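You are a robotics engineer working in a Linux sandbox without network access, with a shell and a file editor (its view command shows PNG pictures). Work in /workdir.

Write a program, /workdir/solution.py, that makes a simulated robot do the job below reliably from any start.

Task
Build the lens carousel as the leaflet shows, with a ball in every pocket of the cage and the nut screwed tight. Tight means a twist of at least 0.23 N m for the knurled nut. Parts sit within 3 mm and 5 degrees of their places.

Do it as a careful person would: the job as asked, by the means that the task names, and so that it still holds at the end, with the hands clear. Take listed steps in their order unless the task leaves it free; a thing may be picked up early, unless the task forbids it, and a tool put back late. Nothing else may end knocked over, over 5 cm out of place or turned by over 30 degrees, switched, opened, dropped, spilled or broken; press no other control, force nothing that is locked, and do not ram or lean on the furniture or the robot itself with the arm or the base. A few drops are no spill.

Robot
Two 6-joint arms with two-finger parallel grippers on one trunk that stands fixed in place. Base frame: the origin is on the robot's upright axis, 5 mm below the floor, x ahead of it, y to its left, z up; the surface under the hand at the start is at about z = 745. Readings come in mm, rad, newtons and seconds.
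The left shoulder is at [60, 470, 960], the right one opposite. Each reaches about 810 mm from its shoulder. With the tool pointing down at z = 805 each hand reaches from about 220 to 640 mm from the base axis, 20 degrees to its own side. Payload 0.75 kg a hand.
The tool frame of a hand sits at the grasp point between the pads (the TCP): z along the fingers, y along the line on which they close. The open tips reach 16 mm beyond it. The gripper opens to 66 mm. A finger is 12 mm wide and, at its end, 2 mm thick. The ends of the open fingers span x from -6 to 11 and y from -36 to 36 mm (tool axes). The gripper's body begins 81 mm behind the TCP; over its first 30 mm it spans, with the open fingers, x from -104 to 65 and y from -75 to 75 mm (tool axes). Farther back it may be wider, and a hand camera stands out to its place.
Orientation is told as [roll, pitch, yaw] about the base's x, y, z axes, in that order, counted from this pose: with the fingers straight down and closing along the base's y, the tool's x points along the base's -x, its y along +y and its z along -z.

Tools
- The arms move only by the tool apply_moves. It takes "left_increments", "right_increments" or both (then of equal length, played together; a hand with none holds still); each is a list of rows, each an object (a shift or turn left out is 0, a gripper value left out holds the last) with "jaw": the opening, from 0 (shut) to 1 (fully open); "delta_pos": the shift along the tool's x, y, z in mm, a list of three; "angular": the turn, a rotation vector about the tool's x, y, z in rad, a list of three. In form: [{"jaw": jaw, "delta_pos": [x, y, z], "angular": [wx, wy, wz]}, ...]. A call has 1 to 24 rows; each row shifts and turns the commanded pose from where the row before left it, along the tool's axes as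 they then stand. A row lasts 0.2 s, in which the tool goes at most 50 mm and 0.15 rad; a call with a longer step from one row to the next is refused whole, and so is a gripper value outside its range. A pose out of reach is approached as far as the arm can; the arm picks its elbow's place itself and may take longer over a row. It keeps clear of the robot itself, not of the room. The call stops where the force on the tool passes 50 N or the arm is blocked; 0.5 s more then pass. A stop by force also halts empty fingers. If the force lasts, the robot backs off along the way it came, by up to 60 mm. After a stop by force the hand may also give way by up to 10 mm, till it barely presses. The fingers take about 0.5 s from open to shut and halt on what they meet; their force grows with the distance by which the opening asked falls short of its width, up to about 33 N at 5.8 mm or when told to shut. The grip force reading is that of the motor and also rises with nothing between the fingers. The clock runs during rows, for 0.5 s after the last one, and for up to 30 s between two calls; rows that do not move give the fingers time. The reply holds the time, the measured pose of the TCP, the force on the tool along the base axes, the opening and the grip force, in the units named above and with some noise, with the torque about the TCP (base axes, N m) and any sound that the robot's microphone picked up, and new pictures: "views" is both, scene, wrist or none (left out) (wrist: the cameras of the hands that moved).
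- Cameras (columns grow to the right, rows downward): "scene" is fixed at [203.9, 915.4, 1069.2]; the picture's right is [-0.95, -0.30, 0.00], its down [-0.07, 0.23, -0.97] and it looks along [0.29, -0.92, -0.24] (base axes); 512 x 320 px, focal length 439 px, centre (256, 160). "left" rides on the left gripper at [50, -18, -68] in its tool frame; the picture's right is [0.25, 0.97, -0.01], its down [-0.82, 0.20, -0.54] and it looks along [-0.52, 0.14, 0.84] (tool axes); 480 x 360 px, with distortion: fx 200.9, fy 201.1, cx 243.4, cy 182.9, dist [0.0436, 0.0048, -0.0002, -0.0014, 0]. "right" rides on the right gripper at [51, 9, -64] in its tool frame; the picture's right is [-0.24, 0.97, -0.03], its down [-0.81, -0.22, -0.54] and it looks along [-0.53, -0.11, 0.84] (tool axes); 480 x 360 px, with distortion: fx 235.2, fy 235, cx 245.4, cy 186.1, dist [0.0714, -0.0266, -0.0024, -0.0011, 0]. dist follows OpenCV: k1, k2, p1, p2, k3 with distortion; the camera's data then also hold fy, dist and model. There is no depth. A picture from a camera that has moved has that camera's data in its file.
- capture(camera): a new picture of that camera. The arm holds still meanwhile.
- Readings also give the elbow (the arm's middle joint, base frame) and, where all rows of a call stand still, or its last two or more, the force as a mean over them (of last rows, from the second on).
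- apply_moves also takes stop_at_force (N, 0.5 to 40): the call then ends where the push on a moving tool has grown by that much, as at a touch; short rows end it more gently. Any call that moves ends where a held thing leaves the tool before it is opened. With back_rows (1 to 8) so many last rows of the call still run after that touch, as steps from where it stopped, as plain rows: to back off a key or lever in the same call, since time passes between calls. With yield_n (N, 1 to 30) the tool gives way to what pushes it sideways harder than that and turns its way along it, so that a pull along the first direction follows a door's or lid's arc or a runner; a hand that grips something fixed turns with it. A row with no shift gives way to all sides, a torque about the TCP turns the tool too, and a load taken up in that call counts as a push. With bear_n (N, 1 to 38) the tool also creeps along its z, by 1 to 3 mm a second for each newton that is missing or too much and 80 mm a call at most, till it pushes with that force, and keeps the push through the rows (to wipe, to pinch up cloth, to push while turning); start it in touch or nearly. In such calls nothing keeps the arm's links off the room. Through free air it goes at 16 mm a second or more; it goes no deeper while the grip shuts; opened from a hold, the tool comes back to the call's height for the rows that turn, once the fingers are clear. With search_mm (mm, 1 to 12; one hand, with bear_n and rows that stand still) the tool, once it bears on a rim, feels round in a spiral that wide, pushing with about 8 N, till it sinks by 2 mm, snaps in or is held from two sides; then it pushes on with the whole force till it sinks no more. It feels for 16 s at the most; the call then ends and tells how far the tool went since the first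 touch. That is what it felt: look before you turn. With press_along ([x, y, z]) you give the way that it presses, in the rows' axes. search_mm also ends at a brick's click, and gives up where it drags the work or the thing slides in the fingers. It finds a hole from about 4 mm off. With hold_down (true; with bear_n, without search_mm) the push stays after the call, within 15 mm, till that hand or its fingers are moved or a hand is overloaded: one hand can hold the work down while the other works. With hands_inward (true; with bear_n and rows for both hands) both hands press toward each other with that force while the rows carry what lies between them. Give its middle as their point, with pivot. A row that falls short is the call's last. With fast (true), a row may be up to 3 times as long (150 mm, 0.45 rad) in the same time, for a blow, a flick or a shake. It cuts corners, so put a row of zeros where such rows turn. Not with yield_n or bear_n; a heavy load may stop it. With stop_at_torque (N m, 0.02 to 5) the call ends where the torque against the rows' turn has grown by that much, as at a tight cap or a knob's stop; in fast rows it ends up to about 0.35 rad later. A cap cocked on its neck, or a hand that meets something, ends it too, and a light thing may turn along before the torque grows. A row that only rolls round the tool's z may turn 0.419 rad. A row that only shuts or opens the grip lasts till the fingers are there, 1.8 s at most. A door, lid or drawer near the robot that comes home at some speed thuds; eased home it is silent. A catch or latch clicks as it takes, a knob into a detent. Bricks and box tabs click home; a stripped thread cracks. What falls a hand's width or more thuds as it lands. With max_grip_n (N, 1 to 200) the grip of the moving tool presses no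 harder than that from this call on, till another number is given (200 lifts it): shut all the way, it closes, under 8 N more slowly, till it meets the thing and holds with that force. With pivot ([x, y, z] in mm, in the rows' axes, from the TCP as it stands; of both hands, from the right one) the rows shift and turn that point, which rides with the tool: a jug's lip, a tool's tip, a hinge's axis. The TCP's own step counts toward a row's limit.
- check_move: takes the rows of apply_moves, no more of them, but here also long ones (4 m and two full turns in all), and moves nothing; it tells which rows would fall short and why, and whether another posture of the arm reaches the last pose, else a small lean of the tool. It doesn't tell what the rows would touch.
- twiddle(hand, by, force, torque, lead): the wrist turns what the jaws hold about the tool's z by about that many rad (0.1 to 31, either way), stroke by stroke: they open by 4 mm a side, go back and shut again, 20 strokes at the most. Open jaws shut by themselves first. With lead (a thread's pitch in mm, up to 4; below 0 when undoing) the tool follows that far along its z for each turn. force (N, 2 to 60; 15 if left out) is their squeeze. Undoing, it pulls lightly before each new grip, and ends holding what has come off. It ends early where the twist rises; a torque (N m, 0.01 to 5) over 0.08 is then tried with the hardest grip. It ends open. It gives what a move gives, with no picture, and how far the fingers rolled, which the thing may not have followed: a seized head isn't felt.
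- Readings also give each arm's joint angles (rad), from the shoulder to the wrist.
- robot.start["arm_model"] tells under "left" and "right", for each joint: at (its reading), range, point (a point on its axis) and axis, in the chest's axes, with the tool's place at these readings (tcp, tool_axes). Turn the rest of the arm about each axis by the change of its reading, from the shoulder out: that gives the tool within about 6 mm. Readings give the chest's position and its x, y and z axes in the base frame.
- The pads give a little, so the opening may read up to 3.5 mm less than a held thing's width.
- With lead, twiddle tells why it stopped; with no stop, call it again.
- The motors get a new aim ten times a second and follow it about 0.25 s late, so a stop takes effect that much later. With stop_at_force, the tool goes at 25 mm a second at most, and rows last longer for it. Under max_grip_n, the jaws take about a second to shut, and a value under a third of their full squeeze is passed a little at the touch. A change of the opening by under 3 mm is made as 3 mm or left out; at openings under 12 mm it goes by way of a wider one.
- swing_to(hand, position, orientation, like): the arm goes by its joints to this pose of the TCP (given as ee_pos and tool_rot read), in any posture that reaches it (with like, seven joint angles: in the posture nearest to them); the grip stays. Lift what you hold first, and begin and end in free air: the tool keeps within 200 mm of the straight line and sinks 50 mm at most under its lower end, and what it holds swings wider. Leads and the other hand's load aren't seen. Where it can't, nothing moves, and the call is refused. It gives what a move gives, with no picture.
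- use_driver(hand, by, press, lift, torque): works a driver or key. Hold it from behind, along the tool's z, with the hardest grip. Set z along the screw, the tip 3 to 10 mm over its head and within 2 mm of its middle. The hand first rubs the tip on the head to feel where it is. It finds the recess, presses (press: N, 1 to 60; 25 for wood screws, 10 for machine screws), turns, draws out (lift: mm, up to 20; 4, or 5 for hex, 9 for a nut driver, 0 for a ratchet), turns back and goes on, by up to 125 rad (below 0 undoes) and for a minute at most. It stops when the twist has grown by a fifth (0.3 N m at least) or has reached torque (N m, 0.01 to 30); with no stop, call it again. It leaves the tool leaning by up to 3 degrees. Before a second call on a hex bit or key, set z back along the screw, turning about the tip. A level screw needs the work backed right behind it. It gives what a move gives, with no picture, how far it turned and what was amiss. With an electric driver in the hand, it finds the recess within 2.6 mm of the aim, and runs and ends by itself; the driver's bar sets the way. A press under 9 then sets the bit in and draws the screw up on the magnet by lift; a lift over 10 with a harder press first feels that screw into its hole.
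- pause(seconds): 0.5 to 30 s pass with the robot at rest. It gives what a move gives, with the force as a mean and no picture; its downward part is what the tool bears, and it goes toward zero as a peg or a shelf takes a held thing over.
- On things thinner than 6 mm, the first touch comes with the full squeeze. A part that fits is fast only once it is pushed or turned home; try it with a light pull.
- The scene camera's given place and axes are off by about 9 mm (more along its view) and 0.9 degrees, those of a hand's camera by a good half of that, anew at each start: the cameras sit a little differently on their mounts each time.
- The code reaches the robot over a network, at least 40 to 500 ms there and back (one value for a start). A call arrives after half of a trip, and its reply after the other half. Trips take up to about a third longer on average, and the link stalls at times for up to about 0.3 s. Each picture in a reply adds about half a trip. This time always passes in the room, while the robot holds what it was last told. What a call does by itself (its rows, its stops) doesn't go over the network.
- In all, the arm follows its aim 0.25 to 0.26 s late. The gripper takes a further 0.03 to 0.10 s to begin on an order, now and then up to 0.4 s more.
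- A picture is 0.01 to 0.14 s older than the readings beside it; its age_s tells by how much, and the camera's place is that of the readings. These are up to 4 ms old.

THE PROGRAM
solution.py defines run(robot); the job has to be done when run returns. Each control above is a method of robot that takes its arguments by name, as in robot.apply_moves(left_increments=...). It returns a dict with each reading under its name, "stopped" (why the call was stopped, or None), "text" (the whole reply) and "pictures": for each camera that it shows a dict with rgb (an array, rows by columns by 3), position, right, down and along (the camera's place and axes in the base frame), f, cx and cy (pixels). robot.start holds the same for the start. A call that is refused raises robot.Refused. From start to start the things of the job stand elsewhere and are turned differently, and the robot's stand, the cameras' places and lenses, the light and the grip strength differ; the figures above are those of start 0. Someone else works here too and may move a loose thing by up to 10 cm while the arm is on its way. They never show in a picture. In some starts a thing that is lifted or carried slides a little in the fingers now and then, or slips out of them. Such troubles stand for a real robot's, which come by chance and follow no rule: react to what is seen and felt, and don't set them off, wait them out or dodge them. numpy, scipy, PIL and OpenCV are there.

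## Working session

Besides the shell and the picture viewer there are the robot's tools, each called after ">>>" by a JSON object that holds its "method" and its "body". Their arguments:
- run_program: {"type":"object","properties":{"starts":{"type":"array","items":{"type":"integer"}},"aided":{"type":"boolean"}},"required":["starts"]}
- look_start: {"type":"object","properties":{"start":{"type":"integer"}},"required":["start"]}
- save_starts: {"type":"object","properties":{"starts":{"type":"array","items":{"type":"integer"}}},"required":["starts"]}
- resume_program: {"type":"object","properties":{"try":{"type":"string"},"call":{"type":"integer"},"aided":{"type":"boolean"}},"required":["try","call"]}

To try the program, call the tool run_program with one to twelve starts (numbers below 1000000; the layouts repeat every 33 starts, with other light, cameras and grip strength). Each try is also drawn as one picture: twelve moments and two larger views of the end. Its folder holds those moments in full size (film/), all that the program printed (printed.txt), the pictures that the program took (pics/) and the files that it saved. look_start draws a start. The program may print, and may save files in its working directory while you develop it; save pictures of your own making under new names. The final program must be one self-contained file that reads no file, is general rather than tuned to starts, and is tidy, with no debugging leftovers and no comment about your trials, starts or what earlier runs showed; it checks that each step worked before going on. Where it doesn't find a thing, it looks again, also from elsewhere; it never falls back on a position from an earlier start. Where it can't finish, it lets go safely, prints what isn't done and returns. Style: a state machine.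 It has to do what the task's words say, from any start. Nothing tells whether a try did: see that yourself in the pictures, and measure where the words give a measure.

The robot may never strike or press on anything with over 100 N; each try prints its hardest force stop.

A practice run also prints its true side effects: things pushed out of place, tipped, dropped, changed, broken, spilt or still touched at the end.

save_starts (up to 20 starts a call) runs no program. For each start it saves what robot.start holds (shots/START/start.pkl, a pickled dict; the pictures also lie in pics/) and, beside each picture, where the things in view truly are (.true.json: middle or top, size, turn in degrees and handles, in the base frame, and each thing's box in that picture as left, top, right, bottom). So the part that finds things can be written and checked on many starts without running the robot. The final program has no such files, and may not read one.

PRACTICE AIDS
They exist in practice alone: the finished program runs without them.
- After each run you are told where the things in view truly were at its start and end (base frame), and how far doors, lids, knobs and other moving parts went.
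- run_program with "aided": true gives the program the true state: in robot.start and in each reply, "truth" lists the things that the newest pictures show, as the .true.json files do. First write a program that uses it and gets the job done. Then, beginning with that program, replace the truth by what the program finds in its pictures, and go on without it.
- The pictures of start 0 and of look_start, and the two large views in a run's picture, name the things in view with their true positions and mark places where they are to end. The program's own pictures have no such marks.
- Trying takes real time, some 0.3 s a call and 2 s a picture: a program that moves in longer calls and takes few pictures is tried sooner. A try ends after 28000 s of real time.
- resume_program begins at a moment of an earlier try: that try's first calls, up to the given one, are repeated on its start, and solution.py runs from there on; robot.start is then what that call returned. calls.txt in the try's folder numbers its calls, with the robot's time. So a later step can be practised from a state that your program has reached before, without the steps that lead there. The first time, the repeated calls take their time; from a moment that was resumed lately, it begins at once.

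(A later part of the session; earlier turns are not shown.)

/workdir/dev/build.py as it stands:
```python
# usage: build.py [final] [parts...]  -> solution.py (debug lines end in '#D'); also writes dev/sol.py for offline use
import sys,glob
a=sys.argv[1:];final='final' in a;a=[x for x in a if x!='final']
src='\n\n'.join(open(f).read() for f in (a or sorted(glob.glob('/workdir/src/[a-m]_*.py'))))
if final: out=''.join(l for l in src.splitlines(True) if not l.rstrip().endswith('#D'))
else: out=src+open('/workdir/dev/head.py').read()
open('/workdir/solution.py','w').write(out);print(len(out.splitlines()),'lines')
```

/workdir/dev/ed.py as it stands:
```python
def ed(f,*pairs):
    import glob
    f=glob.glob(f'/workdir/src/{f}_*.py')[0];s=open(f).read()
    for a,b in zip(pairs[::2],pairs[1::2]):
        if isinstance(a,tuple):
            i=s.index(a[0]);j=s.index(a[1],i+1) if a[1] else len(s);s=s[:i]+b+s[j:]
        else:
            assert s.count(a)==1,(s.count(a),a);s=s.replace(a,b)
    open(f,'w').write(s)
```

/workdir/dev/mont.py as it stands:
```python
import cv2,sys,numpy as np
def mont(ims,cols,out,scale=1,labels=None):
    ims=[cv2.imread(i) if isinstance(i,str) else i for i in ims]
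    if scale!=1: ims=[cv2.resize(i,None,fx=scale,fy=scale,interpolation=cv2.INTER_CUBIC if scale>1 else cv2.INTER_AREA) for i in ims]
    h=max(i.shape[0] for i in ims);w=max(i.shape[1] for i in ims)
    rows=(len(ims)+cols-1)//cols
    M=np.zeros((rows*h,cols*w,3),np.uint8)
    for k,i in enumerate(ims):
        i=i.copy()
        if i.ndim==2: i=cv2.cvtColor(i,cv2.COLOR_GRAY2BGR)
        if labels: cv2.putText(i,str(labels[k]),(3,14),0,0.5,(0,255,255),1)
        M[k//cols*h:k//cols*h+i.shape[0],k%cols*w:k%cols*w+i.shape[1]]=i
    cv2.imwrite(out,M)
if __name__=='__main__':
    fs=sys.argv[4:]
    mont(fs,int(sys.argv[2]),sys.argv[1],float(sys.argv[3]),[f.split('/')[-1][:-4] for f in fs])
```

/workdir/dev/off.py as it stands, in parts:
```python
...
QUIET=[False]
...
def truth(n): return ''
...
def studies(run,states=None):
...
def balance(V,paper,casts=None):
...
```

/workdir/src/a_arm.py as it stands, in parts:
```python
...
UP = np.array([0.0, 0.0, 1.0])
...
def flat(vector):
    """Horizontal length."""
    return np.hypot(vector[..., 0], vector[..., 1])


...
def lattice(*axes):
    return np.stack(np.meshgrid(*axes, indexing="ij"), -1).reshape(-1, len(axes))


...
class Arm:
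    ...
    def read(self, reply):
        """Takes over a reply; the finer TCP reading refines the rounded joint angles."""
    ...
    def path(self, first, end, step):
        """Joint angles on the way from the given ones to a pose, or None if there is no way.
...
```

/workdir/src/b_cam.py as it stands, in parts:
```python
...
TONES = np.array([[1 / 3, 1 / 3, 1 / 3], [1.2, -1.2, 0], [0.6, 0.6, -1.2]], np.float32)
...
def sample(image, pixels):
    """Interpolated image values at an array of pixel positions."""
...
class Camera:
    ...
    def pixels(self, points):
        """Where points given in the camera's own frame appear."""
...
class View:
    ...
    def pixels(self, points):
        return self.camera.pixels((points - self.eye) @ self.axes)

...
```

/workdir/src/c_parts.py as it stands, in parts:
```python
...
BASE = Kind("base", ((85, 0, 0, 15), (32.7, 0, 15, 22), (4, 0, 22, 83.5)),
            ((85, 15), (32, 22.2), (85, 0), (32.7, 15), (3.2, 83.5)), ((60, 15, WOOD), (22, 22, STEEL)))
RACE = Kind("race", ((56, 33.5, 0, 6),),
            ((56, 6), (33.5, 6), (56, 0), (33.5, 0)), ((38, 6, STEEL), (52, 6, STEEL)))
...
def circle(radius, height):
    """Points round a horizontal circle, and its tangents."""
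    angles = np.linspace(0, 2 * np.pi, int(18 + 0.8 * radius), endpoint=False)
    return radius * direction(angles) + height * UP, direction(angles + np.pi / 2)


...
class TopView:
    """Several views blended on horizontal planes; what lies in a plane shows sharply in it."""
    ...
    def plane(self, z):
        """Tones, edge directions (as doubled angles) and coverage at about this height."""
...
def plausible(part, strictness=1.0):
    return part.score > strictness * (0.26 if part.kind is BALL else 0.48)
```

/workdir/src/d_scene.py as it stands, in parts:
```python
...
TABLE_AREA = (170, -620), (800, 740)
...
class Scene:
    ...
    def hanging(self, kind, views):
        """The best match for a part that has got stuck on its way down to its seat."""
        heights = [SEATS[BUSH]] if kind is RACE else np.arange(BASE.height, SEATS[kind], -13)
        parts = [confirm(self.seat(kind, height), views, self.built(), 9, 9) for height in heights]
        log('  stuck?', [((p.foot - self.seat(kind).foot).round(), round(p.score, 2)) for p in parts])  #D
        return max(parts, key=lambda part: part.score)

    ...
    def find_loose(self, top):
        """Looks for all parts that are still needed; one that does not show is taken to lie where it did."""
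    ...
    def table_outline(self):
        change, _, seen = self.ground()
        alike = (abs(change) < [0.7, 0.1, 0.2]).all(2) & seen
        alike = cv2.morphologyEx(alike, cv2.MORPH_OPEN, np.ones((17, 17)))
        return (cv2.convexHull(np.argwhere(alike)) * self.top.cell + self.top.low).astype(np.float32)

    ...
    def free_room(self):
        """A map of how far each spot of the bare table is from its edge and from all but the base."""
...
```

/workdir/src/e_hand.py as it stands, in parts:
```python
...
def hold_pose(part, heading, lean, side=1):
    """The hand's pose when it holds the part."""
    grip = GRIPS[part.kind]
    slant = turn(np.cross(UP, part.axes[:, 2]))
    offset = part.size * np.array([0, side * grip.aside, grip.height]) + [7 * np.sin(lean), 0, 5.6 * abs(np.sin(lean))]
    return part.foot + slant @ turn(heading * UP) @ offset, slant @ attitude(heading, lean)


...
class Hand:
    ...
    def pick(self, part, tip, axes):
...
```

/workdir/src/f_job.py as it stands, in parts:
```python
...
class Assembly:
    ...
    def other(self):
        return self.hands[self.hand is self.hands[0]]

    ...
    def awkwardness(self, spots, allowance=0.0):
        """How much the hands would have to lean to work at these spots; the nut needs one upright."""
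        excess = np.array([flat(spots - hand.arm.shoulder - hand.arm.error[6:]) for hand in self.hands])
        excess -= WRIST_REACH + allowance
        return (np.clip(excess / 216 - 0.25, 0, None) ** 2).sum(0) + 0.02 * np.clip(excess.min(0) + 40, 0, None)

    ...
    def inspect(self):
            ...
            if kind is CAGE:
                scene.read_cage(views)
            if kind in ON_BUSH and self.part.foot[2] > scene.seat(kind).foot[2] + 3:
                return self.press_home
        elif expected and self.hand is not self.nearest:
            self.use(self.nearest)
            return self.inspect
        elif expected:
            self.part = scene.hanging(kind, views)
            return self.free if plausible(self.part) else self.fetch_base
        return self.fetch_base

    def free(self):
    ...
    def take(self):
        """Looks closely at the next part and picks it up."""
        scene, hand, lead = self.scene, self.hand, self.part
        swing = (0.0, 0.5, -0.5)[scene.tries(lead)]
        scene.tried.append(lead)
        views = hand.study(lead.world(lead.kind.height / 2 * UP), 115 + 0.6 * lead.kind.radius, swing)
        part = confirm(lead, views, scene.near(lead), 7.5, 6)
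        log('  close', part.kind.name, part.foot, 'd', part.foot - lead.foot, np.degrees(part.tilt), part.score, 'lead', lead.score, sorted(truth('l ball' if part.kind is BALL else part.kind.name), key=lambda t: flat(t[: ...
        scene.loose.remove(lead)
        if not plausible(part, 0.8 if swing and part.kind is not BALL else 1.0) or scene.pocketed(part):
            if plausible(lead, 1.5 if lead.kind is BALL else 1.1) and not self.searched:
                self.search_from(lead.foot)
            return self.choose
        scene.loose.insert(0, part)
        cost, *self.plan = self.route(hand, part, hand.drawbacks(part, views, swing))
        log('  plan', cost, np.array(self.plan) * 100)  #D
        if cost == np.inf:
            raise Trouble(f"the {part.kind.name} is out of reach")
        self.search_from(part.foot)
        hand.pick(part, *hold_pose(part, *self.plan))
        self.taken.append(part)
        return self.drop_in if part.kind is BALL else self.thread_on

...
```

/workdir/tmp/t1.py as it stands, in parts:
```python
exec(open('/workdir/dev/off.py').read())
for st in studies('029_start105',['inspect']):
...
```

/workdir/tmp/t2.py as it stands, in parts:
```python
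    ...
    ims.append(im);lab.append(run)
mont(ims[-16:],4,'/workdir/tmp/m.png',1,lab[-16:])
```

```bash
cd /workdir && cat > tmp/e.py <<'E'
exec(open('/workdir/dev/ed.py').read())
ed('f','''            self.part = scene.hanging(kind, views)
            return self.free if plausible(self.part) else self.fetch_base
''','''            self.part = scene.hanging(kind, views)
            if plausible(self.part):
                return self.free
''','excess / 216 - 0.25','excess / 216 - 0.05',
'''        hand.pick(part, *hold_pose(part, *self.plan))
''','''        # The race is held by its upper edge so that it can enter the boss; if that has failed, it is taken deeper.
        deeper = 2.0 * (part.kind is RACE and sum(other.kind is RACE for other in scene.tried) > 1)
        tip, axes = hold_pose(part, *self.plan)
        hand.pick(part, tip - deeper * UP, axes)
''')
E
python tmp/e.py; cat > tmp/slide.py <<'E'
exec(open('/workdir/dev/off.py').read())
import os
QUIET[0]=True
sh=np.array([[60,-470,0],[60,470,0.]])
def awk(spots,k,allow=0):
    ex=np.array([flat(spots-s) for s in sh])-594-allow
    return (np.clip(ex/216-k,0,None)**2).sum(0)+0.02*np.clip(ex.min(0)+40,0,None)
tiles=[]
done=set()
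for f in sorted(glob.glob('/workdir/tmp/st_s0*.pkl'))[::-1]:
    run=os.path.basename(f)[3:-4];lay=int(run.split('start')[1])%33
    if lay in done: continue
    try: st=next(studies(run))
    except StopIteration: continue
    done.add(lay)
    s=st.scene;balance(st.views,s.printed)
    s.top=TopView(st.views,*TABLE_AREA,1.6);s.leeway=5;s.outline=s.table_outline()
    if not s.loose: s.find_loose(s.top)
    else: s.room=s.free_room()
    base=s.base
    shifts = lattice(*[np.arange(-160, 161, 5.0)] * 2, [0])
    room = sample(s.room, s.top.pixels(base.foot + np.linspace(0, 1, 20)[:, None, None] * shifts))
    shifts = shifts[room.min(0) >= min(BASE.radius * s.size + 9, room[0, 0] - 1)]
    res=[]
    for k in (0.25,0.05):
        c=awk(base.foot+shifts,k)+0.0003*flat(shifts)
        go=c.min()<=awk(base.foot,k,12)-0.04
        d=shifts[c.argmin()]*go;res.append(d)
    print(run,lay,base.foot[:2].round(),[(d[:2].astype(int).tolist(),[int(flat(base.foot+d-x)) for x in sh]) for d in res],flush=True)
    tones=s.top.plane(s.table+4)[0];img=np.clip(np.exp(tones@np.linalg.inv(TONES.T))*130,0,255).astype(np.uint8)[...,::-1].copy()
    for d,col in zip(res,((255,0,0),(0,0,255))):
        cv2.circle(img,tuple(int(x) for x in s.top.pixels(base.foot+d)),int(85*s.size/1.6),col,1)
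    img=img[:300,250:650].copy();cv2.putText(img,str(lay),(5,20),0,.7,(0,255,255),2)
    if flat(res[1]-res[0])>0: tiles.append(img)
while len(tiles)%4: tiles.append(0*tiles[0])
cv2.imwrite('/workdir/tmp/m.png',np.vstack([np.hstack(tiles[i:i+4]) for i in range(0,len(tiles),4)]))
E
OMP_NUM_THREADS=1 timeout 560 python tmp/slide.py
```

```text
s029_start99 0 [465.  14.] [([-35, 45], [645, 553]), ([-65, 20], [607, 553])]
s029_start86 20 [506.  70.] [([-70, -5], [653, 552]), ([-105, -35], [609, 552])]
s029_start85 19 [461. 109.] [([0, 0], [704, 539]), ([-130, -5], [634, 455])]
s029_start81 15 [457.  91.] [([0, 0], [687, 549]), ([-120, -5], [621, 473])]
s029_start105 6 [459. 147.] [([-100, -25], [662, 459]), ([-130, -25], [650, 440])]
s029_start104 5 [416. 128.] [([0, 0], [696, 493]), ([-120, -20], [624, 432])]
s029_start103 4 [433. -32.] [([-55, 50], [583, 552]), ([-55, 50], [583, 552])]
s029_start102 3 [486.  -8.] [([-100, -15], [553, 590]), ([-100, -15], [553, 590])]
s029_start101 2 [485. 100.] [([0, 0], [711, 563]), ([-130, -25], [620, 492])]
s029_start100 1 [427.  67.] [([0, 0], [650, 545]), ([0, 0], [650, 545])]
s028_start84 18 [492.  13.] [([-70, 40], [635, 552]), ([-85, 25], [614, 553])]
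s028_start82 16 [526.  23.] [([-110, 25], [628, 552]), ([-120, 15], [614, 553])]
s028_start80 14 [478. -12.] [([-85, -15], [553, 598]), ([-85, -15], [553, 598])]
s028_start79 13 [432.  60.] [([0, 0], [647, 553]), ([0, 0], [647, 553])]
s028_start78 12 [487.  37.] [([-55, 25], [649, 552]), ([-85, 0], [611, 552])]
s028_start77 11 [476. 182.] [([-125, 5], [718, 405]), ([-125, 5], [718, 405])]
s028_start76 10 [433.  91.] [([0, 0], [673, 531]), ([-60, -35], [612, 519])]
s028_start75 9 [516.  75.] [([-75, -5], [660, 552]), ([-150, 5], [629, 495])]
s028_start74 8 [430. 239.] [([-120, -50], [705, 375]), ([-120, -50], [705, 375])]
s028_start73 7 [421. 116.] [([0, 0], [688, 505]), ([-75, -45], [612, 490])]
s027_start98 32 [405.  27.] [([0, 0], [604, 561]), ([0, 0], [604, 561])]
s027_start97 31 [436. 130.] [([0, 0], [707, 506]), ([-130, -15], [634, 431])]
s027_start92 26 [462.  26.] [([-35, 30], [641, 553]), ([-60, 10], [610, 552])]
s027_start90 24 [453.  47.] [([-20, 15], [649, 552]), ([-50, -10], [612, 552])]
s027_start87 21 [469.  44.] [([-55, 0], [623, 553]), ([-55, 0], [623, 553])]
s027_start83 17 [400.  46.] [([0, 0], [617, 543]), ([0, 0], [617, 543])]
s024_start63 30 [526. -18.] [([-130, -15], [551, 605]), ([-130, -15], [551, 605])]
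s023_start62 29 [450.  87.] [([0, 0], [680, 546]), ([-85, -30], [608, 513])]
s023_start61 28 [475.  39.] [([-40, 25], [652, 552]), ([-70, 0], [615, 551])]
s023_start60 27 [448.  13.] [([-35, 30], [622, 553]), ([-50, 20], [606, 552])]
s023_start58 25 [527.  29.] [([-105, -65], [565, 622]), ([-105, -65], [565, 622])]
s023_start55 22 [459.  48.] [([-25, 15], [651, 552]), ([-55, -10], [613, 551])]
```

View /workdir/tmp/m.png

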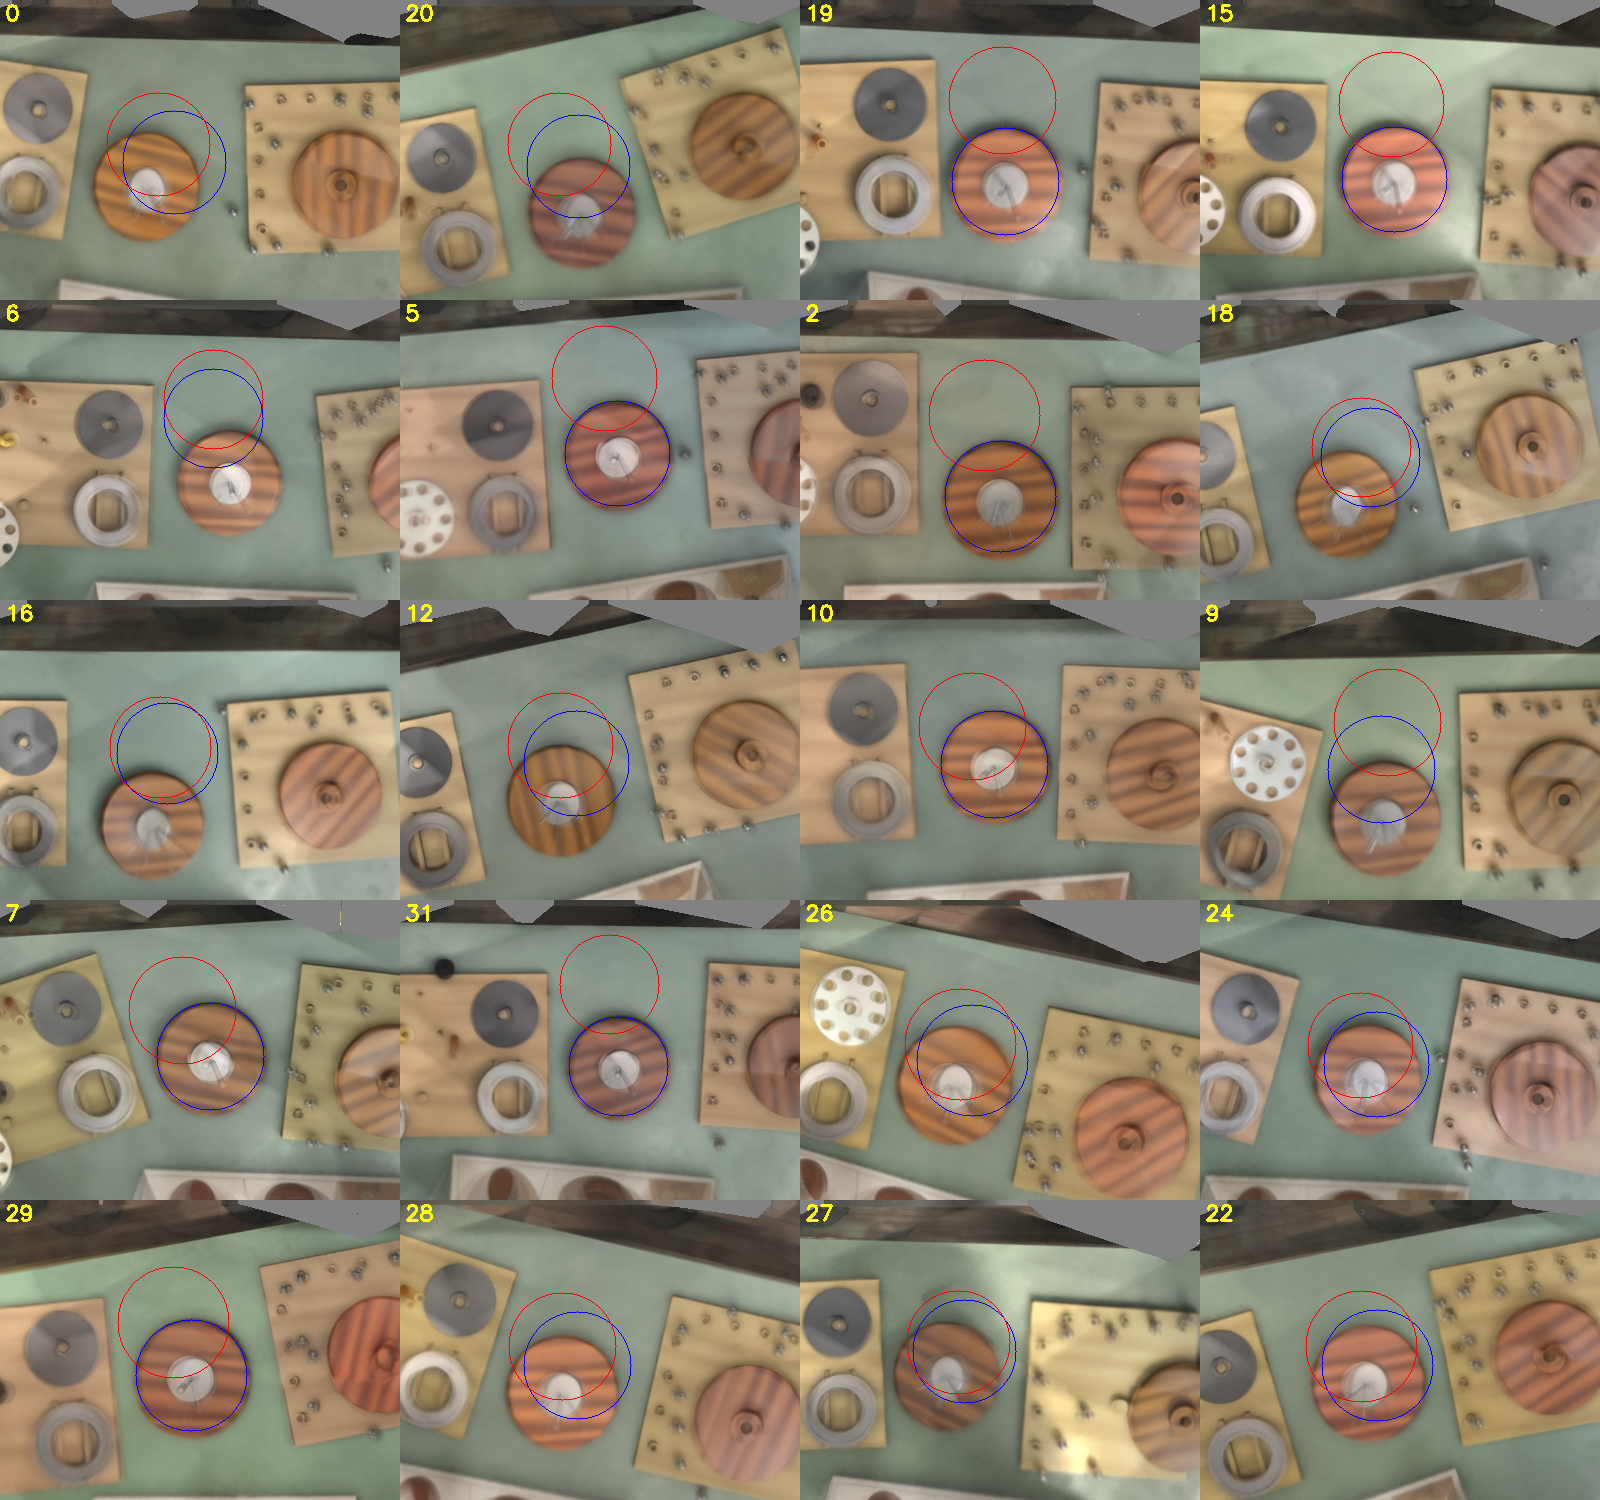

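```bash
cd /workdir && python dev/build.py final && python dev/lint.py; python dev/build.py; cat dev/head.py | head -40; cat dev/sum.py
```

```text
1873 lines
undefined set()
1925 lines


import pickle as _pk, time as _tm
np.set_printoptions(precision=1, suppress=True, linewidth=200, legacy="1.25")
_LOG = open('log.txt', 'w'); _CALLS = []; _T = {}
def log(*a): print(*[round(float(x), 2) if isinstance(x, (float, np.floating)) else x for x in a], file=_LOG, flush=True)
def truth(n): return [(*map(int, t['centre'][:2]), int(t['foot_top_z'][0]) if t['tilt'] < 3 else int(t['centre'][2]), t['tilt'], int(t['yaw'])) for t in _T.get('t', []) if t['name'].endswith(n)]
class _Spy:
    def __init__(s, r): s._r = r; s.start = r.start; s.Refused = r.Refused; _CALLS.append(('start', {}, r.start))
    def __getattr__(s, n):
        def f(**k):
            o = getattr(s._r, n)(**k); _CALLS.append((n, k, {a: b for a, b in o.items() if a != 'text'}))
            if o.get('truth'): _T['t'] = o['truth']
            x = {a: b for a, b in o.items() if not a.startswith(('left_', 'right_', 'chest', 't', 'pict', 'stop')) and 'joints allow' not in a and b}
            if x: log('   extra', x)
            if n == 'capture': log('   pic', len(_CALLS) - 1)
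            return o
        return f
_run = run
def run(robot):
    t = _tm.time()
    try: _run(_Spy(robot))
    finally:
        log('real', _tm.time() - t, 'cpu', _tm.process_time()); _pk.dump(_CALLS, open('log.pkl', 'wb'))
# compact story of a run: sum.py 022 [starts]
import sys,glob,re
for f in sorted(glob.glob(f'/workdir/runs/{sys.argv[1]}_start*/log.txt')):
    st=f.split('start')[1][:-8]
    if sys.argv[2:] and st not in sys.argv[2:]: continue
    o=[];part=None;tw=[];sh=[]
    for l in open(f):
        w=l.split()
        if l.startswith('=='):
            if w[3]!=part: part=w[3];o.append(f' |{part[:4]}@{w[5]} ')
            o.append(dict(survey='SURVEY',take='t',thread_on='o',drop_in='d',nudge='NUDGE',feel_pocket='FEEL',screw='w',tighten='T').get(w[1],''));c=w[5]
        elif l.startswith('!!'): o.append(f'<{c}:{l[11:].strip()[:70]}>')
        elif l.startswith('  search'): o.append('s')
        elif l.startswith('  shift'): o.append('B')
        elif l.startswith('  roll'): o.append('r')
        elif l.startswith('  past') and int(w[2])>0: o.append(f'p{w[2]}')
        elif l.startswith('  tighten'): tw.append(w[2])
        elif l.startswith('   extra'): o.append('{'+l[10:70].strip()+'}')
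    print(st,re.sub(r'([srt])\1{3,}',lambda m:f'{m[1]}x{len(m[0])} ',''.join(o)),' '.join(tw[-6:]))
```

>>> {"method": "run_program", "body": {"starts": [104,105,101,81,88,89,91,93,94,95], "aided": true}}

```text
start 104: the program ran to its end; ended at 1088 s after 743 calls; force stops 0; side effects: none; picture: runs/030_start104/film.png
truly, at the start (base frame, mm): spindle base middle [420.0, 128.0, 784.0], turned -75.0 degrees; grooved race middle [507.0, -56.0, 762.0], turned 76.0 degrees; bronze bush middle [300.0, -242.0, 764.0], turned 152.0 degrees; ball cage middle [518.0, -193.0, 758.0], turned -152.0 degrees; steel ball middle [295.0, 497.0, 759.0], turned 140.0 degrees; steel ball middle [258.0, 454.0, 759.0], turned 65.0 degrees; steel ball middle [298.0, 387.0, 759.0], turned -18.0 degrees; steel ball middle [315.0, 362.0, 759.0], turned -86.0 degrees; steel ball middle [294.0, 293.0, 759.0], turned 155.0 degrees; steel ball middle [526.0, 395.0, 759.0], turned 115.0 degrees; steel ball middle [287.0, 257.0, 759.0], turned -105.0 degrees; steel ball middle [509.0, 330.0, 759.0], turned -49.0 degrees; steel ball middle [418.0, 235.0, 750.0], turned -50.0 degrees; thrust disc middle [372.0, -62.0, 757.0], turned -84.0 degrees; acacia platter middle [413.0, 422.0, 764.0], turned -4.0 degrees; brass washer middle [413.0, -235.0, 760.0], turned -102.0 degrees
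truly, at the end (base frame, mm): spindle base middle [312.0, 110.0, 784.0], turned -64.0 degrees; grooved race middle [312.0, 110.0, 762.0], turned 94.0 degrees; ball cage middle [311.0, 110.0, 772.0], turned -121.0 degrees; acacia platter middle [312.0, 110.0, 795.0], turned -112.0 degrees; brass washer middle [311.0, 109.0, 810.0], turned -59.0 degrees; knurled nut middle [312.0, 110.0, 820.0], turned -28.0 degrees; platter board middle [390.0, 398.0, 751.0], turned -85.0 degrees
The carousel is built and the nut is tight.

start 105: the program ran to its end; ended at 1365 s after 833 calls; force stops 0; side effects: none; picture: runs/030_start105/film.png
truly, at the start (base frame, mm): spindle base middle [450.0, 158.0, 774.0], turned -90.0 degrees; grooved race middle [494.0, -42.0, 753.0], turned -95.0 degrees; bronze bush middle [309.0, -179.0, 764.0], turned 125.0 degrees; ball cage middle [539.0, -235.0, 749.0], turned -18.0 degrees; steel ball middle [317.0, 513.0, 750.0], turned 149.0 degrees; steel ball middle [347.0, 363.0, 750.0], turned -108.0 degrees; steel ball middle [311.0, 409.0, 750.0], turned 111.0 degrees; steel ball middle [329.0, 383.0, 750.0], turned -2.0 degrees; steel ball middle [338.0, 326.0, 750.0], turned -92.0 degrees; steel ball middle [370.0, 300.0, 750.0], turned -105.0 degrees; steel ball middle [494.0, 345.0, 750.0], turned -21.0 degrees; steel ball middle [453.0, 345.0, 750.0], turned -23.0 degrees; steel ball middle [580.0, 411.0, 742.0], turned 21.0 degrees; thrust disc middle [362.0, -35.0, 748.0], turned 62.0 degrees; acacia platter middle [443.0, 462.0, 755.0], turned -49.0 degrees; brass washer middle [385.0, -204.0, 751.0], turned -73.0 degrees
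truly, at the end (base frame, mm): spindle base middle [342.0, 127.0, 774.0], turned -62.0 degrees; grooved race middle [342.0, 127.0, 753.0], turned -53.0 degrees; ball cage middle [343.0, 128.0, 762.0], turned 26.0 degrees; acacia platter middle [343.0, 128.0, 784.0], turned -147.0 degrees; brass washer middle [342.0, 127.0, 799.0], turned -96.0 degrees; knurled nut middle [342.0, 127.0, 809.0], turned 153.0 degrees; platter board middle [424.0, 434.0, 742.0], turned -82.0 degrees
The carousel is built and the nut is tight.

start 101: the program ran to its end; ended at 1031 s after 676 calls; force stops 0; side effects: none; picture: runs/030_start101/film.png
truly, at the start (base frame, mm): spindle base middle [482.0, 102.0, 776.0], turned -79.0 degrees; grooved race middle [471.0, -108.0, 752.0], turned -93.0 degrees; bronze bush middle [363.0, -235.0, 764.0], turned -111.0 degrees; ball cage middle [471.0, -255.0, 748.0], turned 144.0 degrees; steel ball middle [342.0, 468.0, 749.0], turned -117.0 degrees; steel ball middle [478.0, 256.0, 749.0], turned -35.0 degrees; steel ball middle [602.0, 263.0, 740.0], turned -155.0 degrees; steel ball middle [579.0, 372.0, 749.0], turned -147.0 degrees; steel ball middle [306.0, 271.0, 749.0], turned -160.0 degrees; steel ball middle [334.0, 224.0, 749.0], turned -90.0 degrees; steel ball middle [573.0, 277.0, 749.0], turned -98.0 degrees; steel ball middle [419.0, 252.0, 749.0], turned 154.0 degrees; steel ball middle [385.0, 252.0, 749.0], turned 51.0 degrees; thrust disc middle [324.0, -107.0, 747.0], turned -175.0 degrees; acacia platter middle [473.0, 382.0, 754.0], turned -89.0 degrees; brass washer middle [357.0, -294.0, 750.0], turned 62.0 degrees
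truly, at the end (base frame, mm): spindle base middle [356.0, 81.0, 776.0], turned -69.0 degrees; grooved race middle [356.0, 81.0, 753.0], turned -109.0 degrees; ball cage middle [356.0, 81.0, 763.0], turned 178.0 degrees; acacia platter middle [356.0, 80.0, 787.0], turned -125.0 degrees; brass washer middle [355.0, 81.0, 804.0], turned 41.0 degrees; knurled nut middle [356.0, 81.0, 814.0], turned 92.0 degrees; platter board middle [446.0, 358.0, 740.0], turned -89.0 degrees; bearing board middle [397.0, -182.0, 743.0], turned -89.0 degrees
The carousel is built and the nut is tight.

start 81: the program ran to its end; ended at 1155 s after 662 calls; force stops 0; side effects: none; picture: runs/030_start81/film.png
truly, at the start (base frame, mm): spindle base middle [459.0, 95.0, 775.0], turned -81.0 degrees; grooved race middle [511.0, -96.0, 753.0], turned 67.0 degrees; bronze bush middle [425.0, -201.0, 764.0], turned 131.0 degrees; ball cage middle [508.0, -234.0, 748.0], turned 62.0 degrees; steel ball middle [336.0, 262.0, 750.0], turned -12.0 degrees; steel ball middle [365.0, 433.0, 750.0], turned 172.0 degrees; steel ball middle [331.0, 420.0, 750.0], turned 80.0 degrees; steel ball middle [478.0, 273.0, 750.0], turned 77.0 degrees; steel ball middle [339.0, 307.0, 754.0], turned -94.0 degrees; steel ball middle [569.0, 289.0, 750.0], turned -180.0 degrees; steel ball middle [585.0, 362.0, 750.0], turned 2.0 degrees; steel ball middle [486.0, 243.0, 750.0], turned -15.0 degrees; steel ball middle [594.0, 394.0, 750.0], turned 166.0 degrees; thrust disc middle [373.0, -87.0, 747.0], turned -143.0 degrees; acacia platter middle [485.0, 398.0, 754.0], turned 53.0 degrees; brass washer middle [397.0, -267.0, 750.0], turned 95.0 degrees
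truly, at the end (base frame, mm): spindle base middle [336.0, 103.0, 775.0], turned -68.0 degrees; grooved race middle [336.0, 103.0, 753.0], turned 125.0 degrees; ball cage middle [336.0, 103.0, 762.0], turned 98.0 degrees; acacia platter middle [336.0, 103.0, 786.0], turned 9.0 degrees; brass washer middle [336.0, 102.0, 802.0], turned 127.0 degrees; knurled nut middle [336.0, 103.0, 811.0], turned -108.0 degrees; platter board middle [458.0, 376.0, 741.0], turned -94.0 degrees; bearing board middle [440.0, -162.0, 744.0], turned -92.0 degrees
The carousel is built and the nut is tight.

start 88: the program ran to its end; ended at 846 s after 659 calls; force stops 0; side effects: none; picture: runs/030_start88/film.png
truly, at the start (base frame, mm): spindle base middle [466.0, 51.0, 777.0], turned -77.0 degrees; grooved race middle [577.0, -143.0, 754.0], turned 92.0 degrees; bronze bush middle [513.0, -244.0, 765.0], turned 44.0 degrees; ball cage middle [701.0, -343.0, 749.0], turned 154.0 degrees; steel ball middle [435.0, 225.0, 750.0], turned 45.0 degrees; steel ball middle [334.0, 168.0, 750.0], turned 101.0 degrees; steel ball middle [292.0, 372.0, 750.0], turned 97.0 degrees; steel ball middle [312.0, 315.0, 750.0], turned 142.0 degrees; steel ball middle [316.0, 204.0, 750.0], turned 154.0 degrees; steel ball middle [353.0, 182.0, 755.0], turned -79.0 degrees; steel ball middle [395.0, 213.0, 750.0], turned -109.0 degrees; steel ball middle [316.0, 262.0, 750.0], turned 99.0 degrees; steel ball middle [521.0, 221.0, 757.0], turned -22.0 degrees; thrust disc middle [441.0, -187.0, 748.0], turned 5.0 degrees; acacia platter middle [421.0, 343.0, 755.0], turned -55.0 degrees; brass washer middle [522.0, -358.0, 751.0], turned 114.0 degrees
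truly, at the end (base frame, mm): spindle base middle [410.0, 32.0, 777.0], turned -71.0 degrees; grooved race middle [411.0, 32.0, 754.0], turned 116.0 degrees; acacia platter middle [410.0, 31.0, 788.0], turned -89.0 degrees; brass washer middle [410.0, 31.0, 805.0], turned 168.0 degrees; knurled nut middle [410.0, 32.0, 815.0], turned -151.0 degrees; platter board middle [401.0, 316.0, 741.0], turned -79.0 degrees; bearing board middle [527.0, -242.0, 745.0], turned -73.0 degrees
The carousel is built and the nut is tight.

start 89: the program ran to its end; ended at 1057 s after 758 calls; force stops 0; side effects: none; picture: runs/030_start89/film.png
truly, at the start (base frame, mm): spindle base middle [526.0, 97.0, 790.0], turned -84.0 degrees; grooved race middle [511.0, -74.0, 768.0], turned -72.0 degrees; bronze bush middle [344.0, -285.0, 779.0], turned -13.0 degrees; ball cage middle [546.0, -293.0, 762.0], turned 77.0 degrees; steel ball middle [419.0, 438.0, 765.0], turned -162.0 degrees; steel ball middle [431.0, 415.0, 770.0], turned -94.0 degrees; steel ball middle [474.0, 415.0, 765.0], turned -87.0 degrees; steel ball middle [412.0, 313.0, 765.0], turned -31.0 degrees; steel ball middle [618.0, 254.0, 765.0], turned 75.0 degrees; steel ball middle [653.0, 243.0, 765.0], turned 111.0 degrees; steel ball middle [525.0, 219.0, 765.0], turned -98.0 degrees; steel ball middle [454.0, 258.0, 765.0], turned -119.0 degrees; steel ball middle [640.0, 210.0, 765.0], turned -117.0 degrees; thrust disc middle [375.0, -87.0, 763.0], turned 148.0 degrees; acacia platter middle [562.0, 368.0, 770.0], turned 158.0 degrees; brass washer middle [420.0, -256.0, 766.0], turned 66.0 degrees
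truly, at the end (base frame, mm): spindle base middle [376.0, 76.0, 790.0], turned -79.0 degrees; grooved race middle [376.0, 76.0, 768.0], turned -31.0 degrees; ball cage middle [376.0, 76.0, 778.0], turned 96.0 degrees; acacia platter middle [377.0, 76.0, 800.0], turned 101.0 degrees; brass washer middle [376.0, 76.0, 815.0], turned 20.0 degrees; knurled nut middle [376.0, 76.0, 825.0], turned -105.0 degrees; platter board middle [536.0, 349.0, 757.0], turned -93.0 degrees
The carousel is built and the nut is tight.

start 91: the program ran to its end; ended at 961 s after 728 calls; force stops 0; side effects: none; picture: runs/030_start91/film.png
truly, at the start (base frame, mm): spindle base middle [524.0, 30.0, 784.0], turned -62.0 degrees; grooved race middle [613.0, -174.0, 762.0], turned -92.0 degrees; bronze bush middle [536.0, -265.0, 773.0], turned 152.0 degrees; ball cage middle [637.0, -316.0, 757.0], turned 76.0 degrees; steel ball middle [358.0, 372.0, 759.0], turned 40.0 degrees; steel ball middle [395.0, 216.0, 759.0], turned -20.0 degrees; steel ball middle [333.0, 163.0, 759.0], turned 177.0 degrees; steel ball middle [531.0, 257.0, 759.0], turned -58.0 degrees; steel ball middle [481.0, 204.0, 759.0], turned 20.0 degrees; steel ball middle [431.0, 163.0, 765.0], turned 57.0 degrees; steel ball middle [404.0, 273.0, 759.0], turned -100.0 degrees; steel ball middle [560.0, 262.0, 759.0], turned 99.0 degrees; steel ball middle [372.0, 326.0, 759.0], turned 79.0 degrees; thrust disc middle [473.0, -201.0, 757.0], turned 26.0 degrees; acacia platter middle [536.0, 373.0, 764.0], turned -79.0 degrees; knurled nut middle [457.0, -296.0, 759.0], turned -46.0 degrees
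truly, at the end (base frame, mm): spindle base middle [380.0, 28.0, 784.0], turned -28.0 degrees; grooved race middle [380.0, 28.0, 762.0], turned -96.0 degrees; acacia platter middle [380.0, 28.0, 795.0], turned -141.0 degrees; brass washer middle [380.0, 28.0, 811.0], turned 144.0 degrees; knurled nut middle [380.0, 28.0, 821.0], turned -143.0 degrees; platter board middle [432.0, 286.0, 750.0], turned -86.0 degrees; bearing board middle [552.0, -259.0, 753.0], turned -79.0 degrees
The carousel is built and the nut is tight.

start 93: the program ran to its end; ended at 1066 s after 684 calls; force stops 0; side effects: none; picture: runs/030_start93/film.png
truly, at the start (base frame, mm): spindle base middle [443.0, 14.0, 781.0], turned -113.0 degrees; grooved race middle [493.0, -155.0, 759.0], turned 92.0 degrees; bronze bush middle [403.0, -267.0, 770.0], turned 25.0 degrees; ball cage middle [572.0, -301.0, 754.0], turned 136.0 degrees; steel ball middle [345.0, 397.0, 756.0], turned 84.0 degrees; steel ball middle [358.0, 343.0, 761.0], turned -93.0 degrees; steel ball middle [372.0, 277.0, 756.0], turned 109.0 degrees; steel ball middle [543.0, 195.0, 756.0], turned 59.0 degrees; steel ball middle [368.0, 205.0, 756.0], turned -2.0 degrees; steel ball middle [499.0, 236.0, 756.0], turned -160.0 degrees; steel ball middle [443.0, 163.0, 761.0], turned -94.0 degrees; steel ball middle [587.0, 249.0, 756.0], turned 155.0 degrees; steel ball middle [590.0, 165.0, 756.0], turned 179.0 degrees; thrust disc middle [359.0, -160.0, 754.0], turned 51.0 degrees; acacia platter middle [502.0, 393.0, 761.0], turned 108.0 degrees; brass washer middle [394.0, -332.0, 757.0], turned 111.0 degrees
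truly, at the end (base frame, mm): spindle base middle [407.0, 44.0, 781.0], turned -121.0 degrees; grooved race middle [407.0, 44.0, 759.0], turned 139.0 degrees; ball cage middle [406.0, 44.0, 769.0], turned 164.0 degrees; acacia platter middle [407.0, 43.0, 791.0], turned 60.0 degrees; brass washer middle [407.0, 44.0, 807.0], turned 148.0 degrees; knurled nut middle [407.0, 44.0, 816.0], turned -112.0 degrees; platter board middle [464.0, 272.0, 748.0], turned -93.0 degrees; bearing board middle [429.0, -226.0, 751.0], turned -88.0 degrees
The carousel is built and the nut is tight.

start 94: the program ran to its end; ended at 905 s after 687 calls; force stops 0; side effects: none; picture: runs/030_start94/film.png
truly, at the start (base frame, mm): spindle base middle [472.0, 37.0, 775.0], turned -85.0 degrees; grooved race middle [464.0, -173.0, 753.0], turned 84.0 degrees; bronze bush middle [309.0, -216.0, 764.0], turned 147.0 degrees; ball cage middle [485.0, -376.0, 746.0], turned 4.0 degrees; steel ball middle [415.0, 433.0, 750.0], turned -84.0 degrees; steel ball middle [374.0, 392.0, 750.0], turned 124.0 degrees; steel ball middle [400.0, 381.0, 750.0], turned 15.0 degrees; steel ball middle [342.0, 308.0, 750.0], turned -58.0 degrees; steel ball middle [370.0, 229.0, 750.0], turned 118.0 degrees; steel ball middle [523.0, 219.0, 750.0], turned -105.0 degrees; steel ball middle [579.0, 222.0, 750.0], turned -149.0 degrees; steel ball middle [474.0, 223.0, 750.0], turned 64.0 degrees; steel ball middle [635.0, 260.0, 740.0], turned 125.0 degrees; thrust disc middle [325.0, -127.0, 747.0], turned 159.0 degrees; acacia platter middle [518.0, 335.0, 755.0], turned 161.0 degrees; brass washer middle [297.0, -309.0, 750.0], turned -125.0 degrees
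truly, at the end (base frame, mm): spindle base middle [402.0, 55.0, 775.0], turned -135.0 degrees; grooved race middle [402.0, 55.0, 753.0], turned 87.0 degrees; ball cage middle [402.0, 55.0, 763.0], turned -4.0 degrees; acacia platter middle [403.0, 55.0, 786.0], turned 79.0 degrees; brass washer middle [401.0, 55.0, 803.0], turned 117.0 degrees; knurled nut middle [402.0, 55.0, 813.0], turned -54.0 degrees; platter board middle [486.0, 320.0, 741.0], turned -103.0 degrees; bearing board middle [369.0, -218.0, 744.0], turned -108.0 degrees
The carousel is built and the nut is tight.

start 95: the program ran to its end; ended at 1084 s after 789 calls; force stops 0; side effects: none; picture: runs/030_start95/film.png
truly, at the start (base frame, mm): spindle base middle [453.0, 92.0, 777.0], turned -90.0 degrees; grooved race middle [549.0, -98.0, 754.0], turned -97.0 degrees; bronze bush middle [370.0, -300.0, 766.0], turned 133.0 degrees; ball cage middle [620.0, -311.0, 749.0], turned 49.0 degrees; steel ball middle [265.0, 439.0, 751.0], turned 150.0 degrees; steel ball middle [261.0, 410.0, 756.0], turned -79.0 degrees; steel ball middle [287.0, 352.0, 751.0], turned 160.0 degrees; steel ball middle [309.0, 240.0, 751.0], turned 23.0 degrees; steel ball middle [290.0, 265.0, 756.0], turned -79.0 degrees; steel ball middle [494.0, 287.0, 751.0], turned 26.0 degrees; steel ball middle [392.0, 266.0, 751.0], turned -123.0 degrees; steel ball middle [414.0, 282.0, 751.0], turned -179.0 degrees; steel ball middle [535.0, 381.0, 751.0], turned 132.0 degrees; thrust disc middle [408.0, -117.0, 748.0], turned 124.0 degrees; acacia platter middle [413.0, 397.0, 756.0], turned 169.0 degrees; knurled nut middle [475.0, -223.0, 751.0], turned 127.0 degrees
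truly, at the end (base frame, mm): spindle base middle [352.0, 54.0, 777.0], turned -82.0 degrees; grooved race middle [352.0, 54.0, 754.0], turned -59.0 degrees; ball cage middle [352.0, 53.0, 764.0], turned 96.0 degrees; acacia platter middle [352.0, 55.0, 789.0], turned 128.0 degrees; brass washer middle [353.0, 54.0, 805.0], turned -37.0 degrees; knurled nut middle [352.0, 54.0, 816.0], turned -160.0 degrees; platter board middle [393.0, 371.0, 742.0], turned -79.0 degrees; bearing board middle [487.0, -185.0, 745.0], turned -84.0 degrees
The carousel is built and the nut is tight.
```

```bash
cd /workdir; python dev/sum.py 030; grep -a -c "== press_home" runs/030*/log.txt | grep -v ":0"
```

```text
101  |None@1 SURVEY |race@39 Btop1 |bush@97 to |cage@127 top1 |ball@164 tdtdtdtdtdtdssstdtdtd |disc@411 to |plat@450 to |wash@488 to |nut@521 top1 |[]@551 wwrx6 wT 0.07 0.15 0.26 0.34 0.38 0.46
104  |None@1 SURVEY |race@39 Bto<76:stopped in row 9 (right hand): the held thing left the tool; the comma>sto |bush@128 to |cage@166 to |ball@200 tdtdtdtdtdtdtdtdtd |disc@429 to |plat@465 t<465:stopped in row 4 (left hand): the held thing left the tool; the comman>sto |wash@516 to |nut@549 to |[]@582 wwrx7 wT 0.37 0.39 0.42 0.38 0.4 0.43
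105  |None@1 SURVEY |race@39 Bto |bush@101 top1 |cage@134 to |ball@169 tdtdtdtdtdtdtdtdssstd |disc@422 to |plat@456 to<467:the platter does not go on>to |wash@589 top1 |nut@624 top1 |[]@656 wwrx6 wT 0.32 0.39 0.39 0.33 0.43 0.38
81  |None@1 SURVEY |race@39 Bto |bush@101 to |cage@132 to |ball@166 tdtdtdtdtdtdtdssstdtd |disc@417 top1 |plat@456 to |wash@493 top1 |nut@525 to |[]@555 wwrx8 wT 0.28 0.39 0.48
88  |None@1 SURVEY |race@39 Bto |bush@99 to |cage@129 to |ball@170 tdtdtdtdtdtdtdtdtd |disc@395 to |plat@430 to |wash@468 to |nut@498 to |[]@525 wwrx7 wT 0.42 0.38 0.37 0.42 0.44 0.44
89  |None@1 SURVEY |race@39 Bto |bush@97 top1 |cage@129 to |ball@163 tdtdtdtdstdssttsx6 tdtdtdtsx6 tsstd |disc@494 top1 |plat@530 to |wash@565 to |nut@596 to |[]@625 wwrx7 wT 0.35 0.38 0.36 0.44 0.45 0.46
91  |None@1 SURVEY |race@39 B<43:stopped in row 10 (left hand): the held thing left the tool; the comma>Bto |bush@123 top1 |cage@152 top1p1 |ball@188 tdtdtdtdtdtdtdtdtd |disc@434 to |plat@474 to |wash@512 to |nut@546 to |[]@577 wwrx8 wT 0.31 0.22 0.28 0.3 0.35 0.41
93  |None@1 SURVEY |race@39 Btop2 |bush@92 to |cage@118 to |ball@151 tdtdtdtdtdtdtdtdtd |disc@391 top1p1 |plat@431 to |wash@468 to |nut@498 to |[]@525 wwrx7 wT 0.38 0.44 0.39 0.4 0.34 0.52
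94  |None@1 SURVEY |race@39 Bto |bush@98 to |cage@130 to |ball@162 tdtdtdtdtdtdtdtdtsststd |disc@422 to |plat@456 to |wash@491 top1 |nut@524 top5 |[]@561 wwrx8 wT 0.26 0.32 0.33 0.37 0.39 0.43
95  |None@1 SURVEY |race@39 BtoNUDGE |bush@117 to |cage@150 top1 |ball@192 tdtdtdtdtdtdtdtdtsx19 td |disc@540 to |plat@578 to |wash@614 to |nut@645 top1 |[]@676 wwrx8 wT 0.2 0.4 0.47
```

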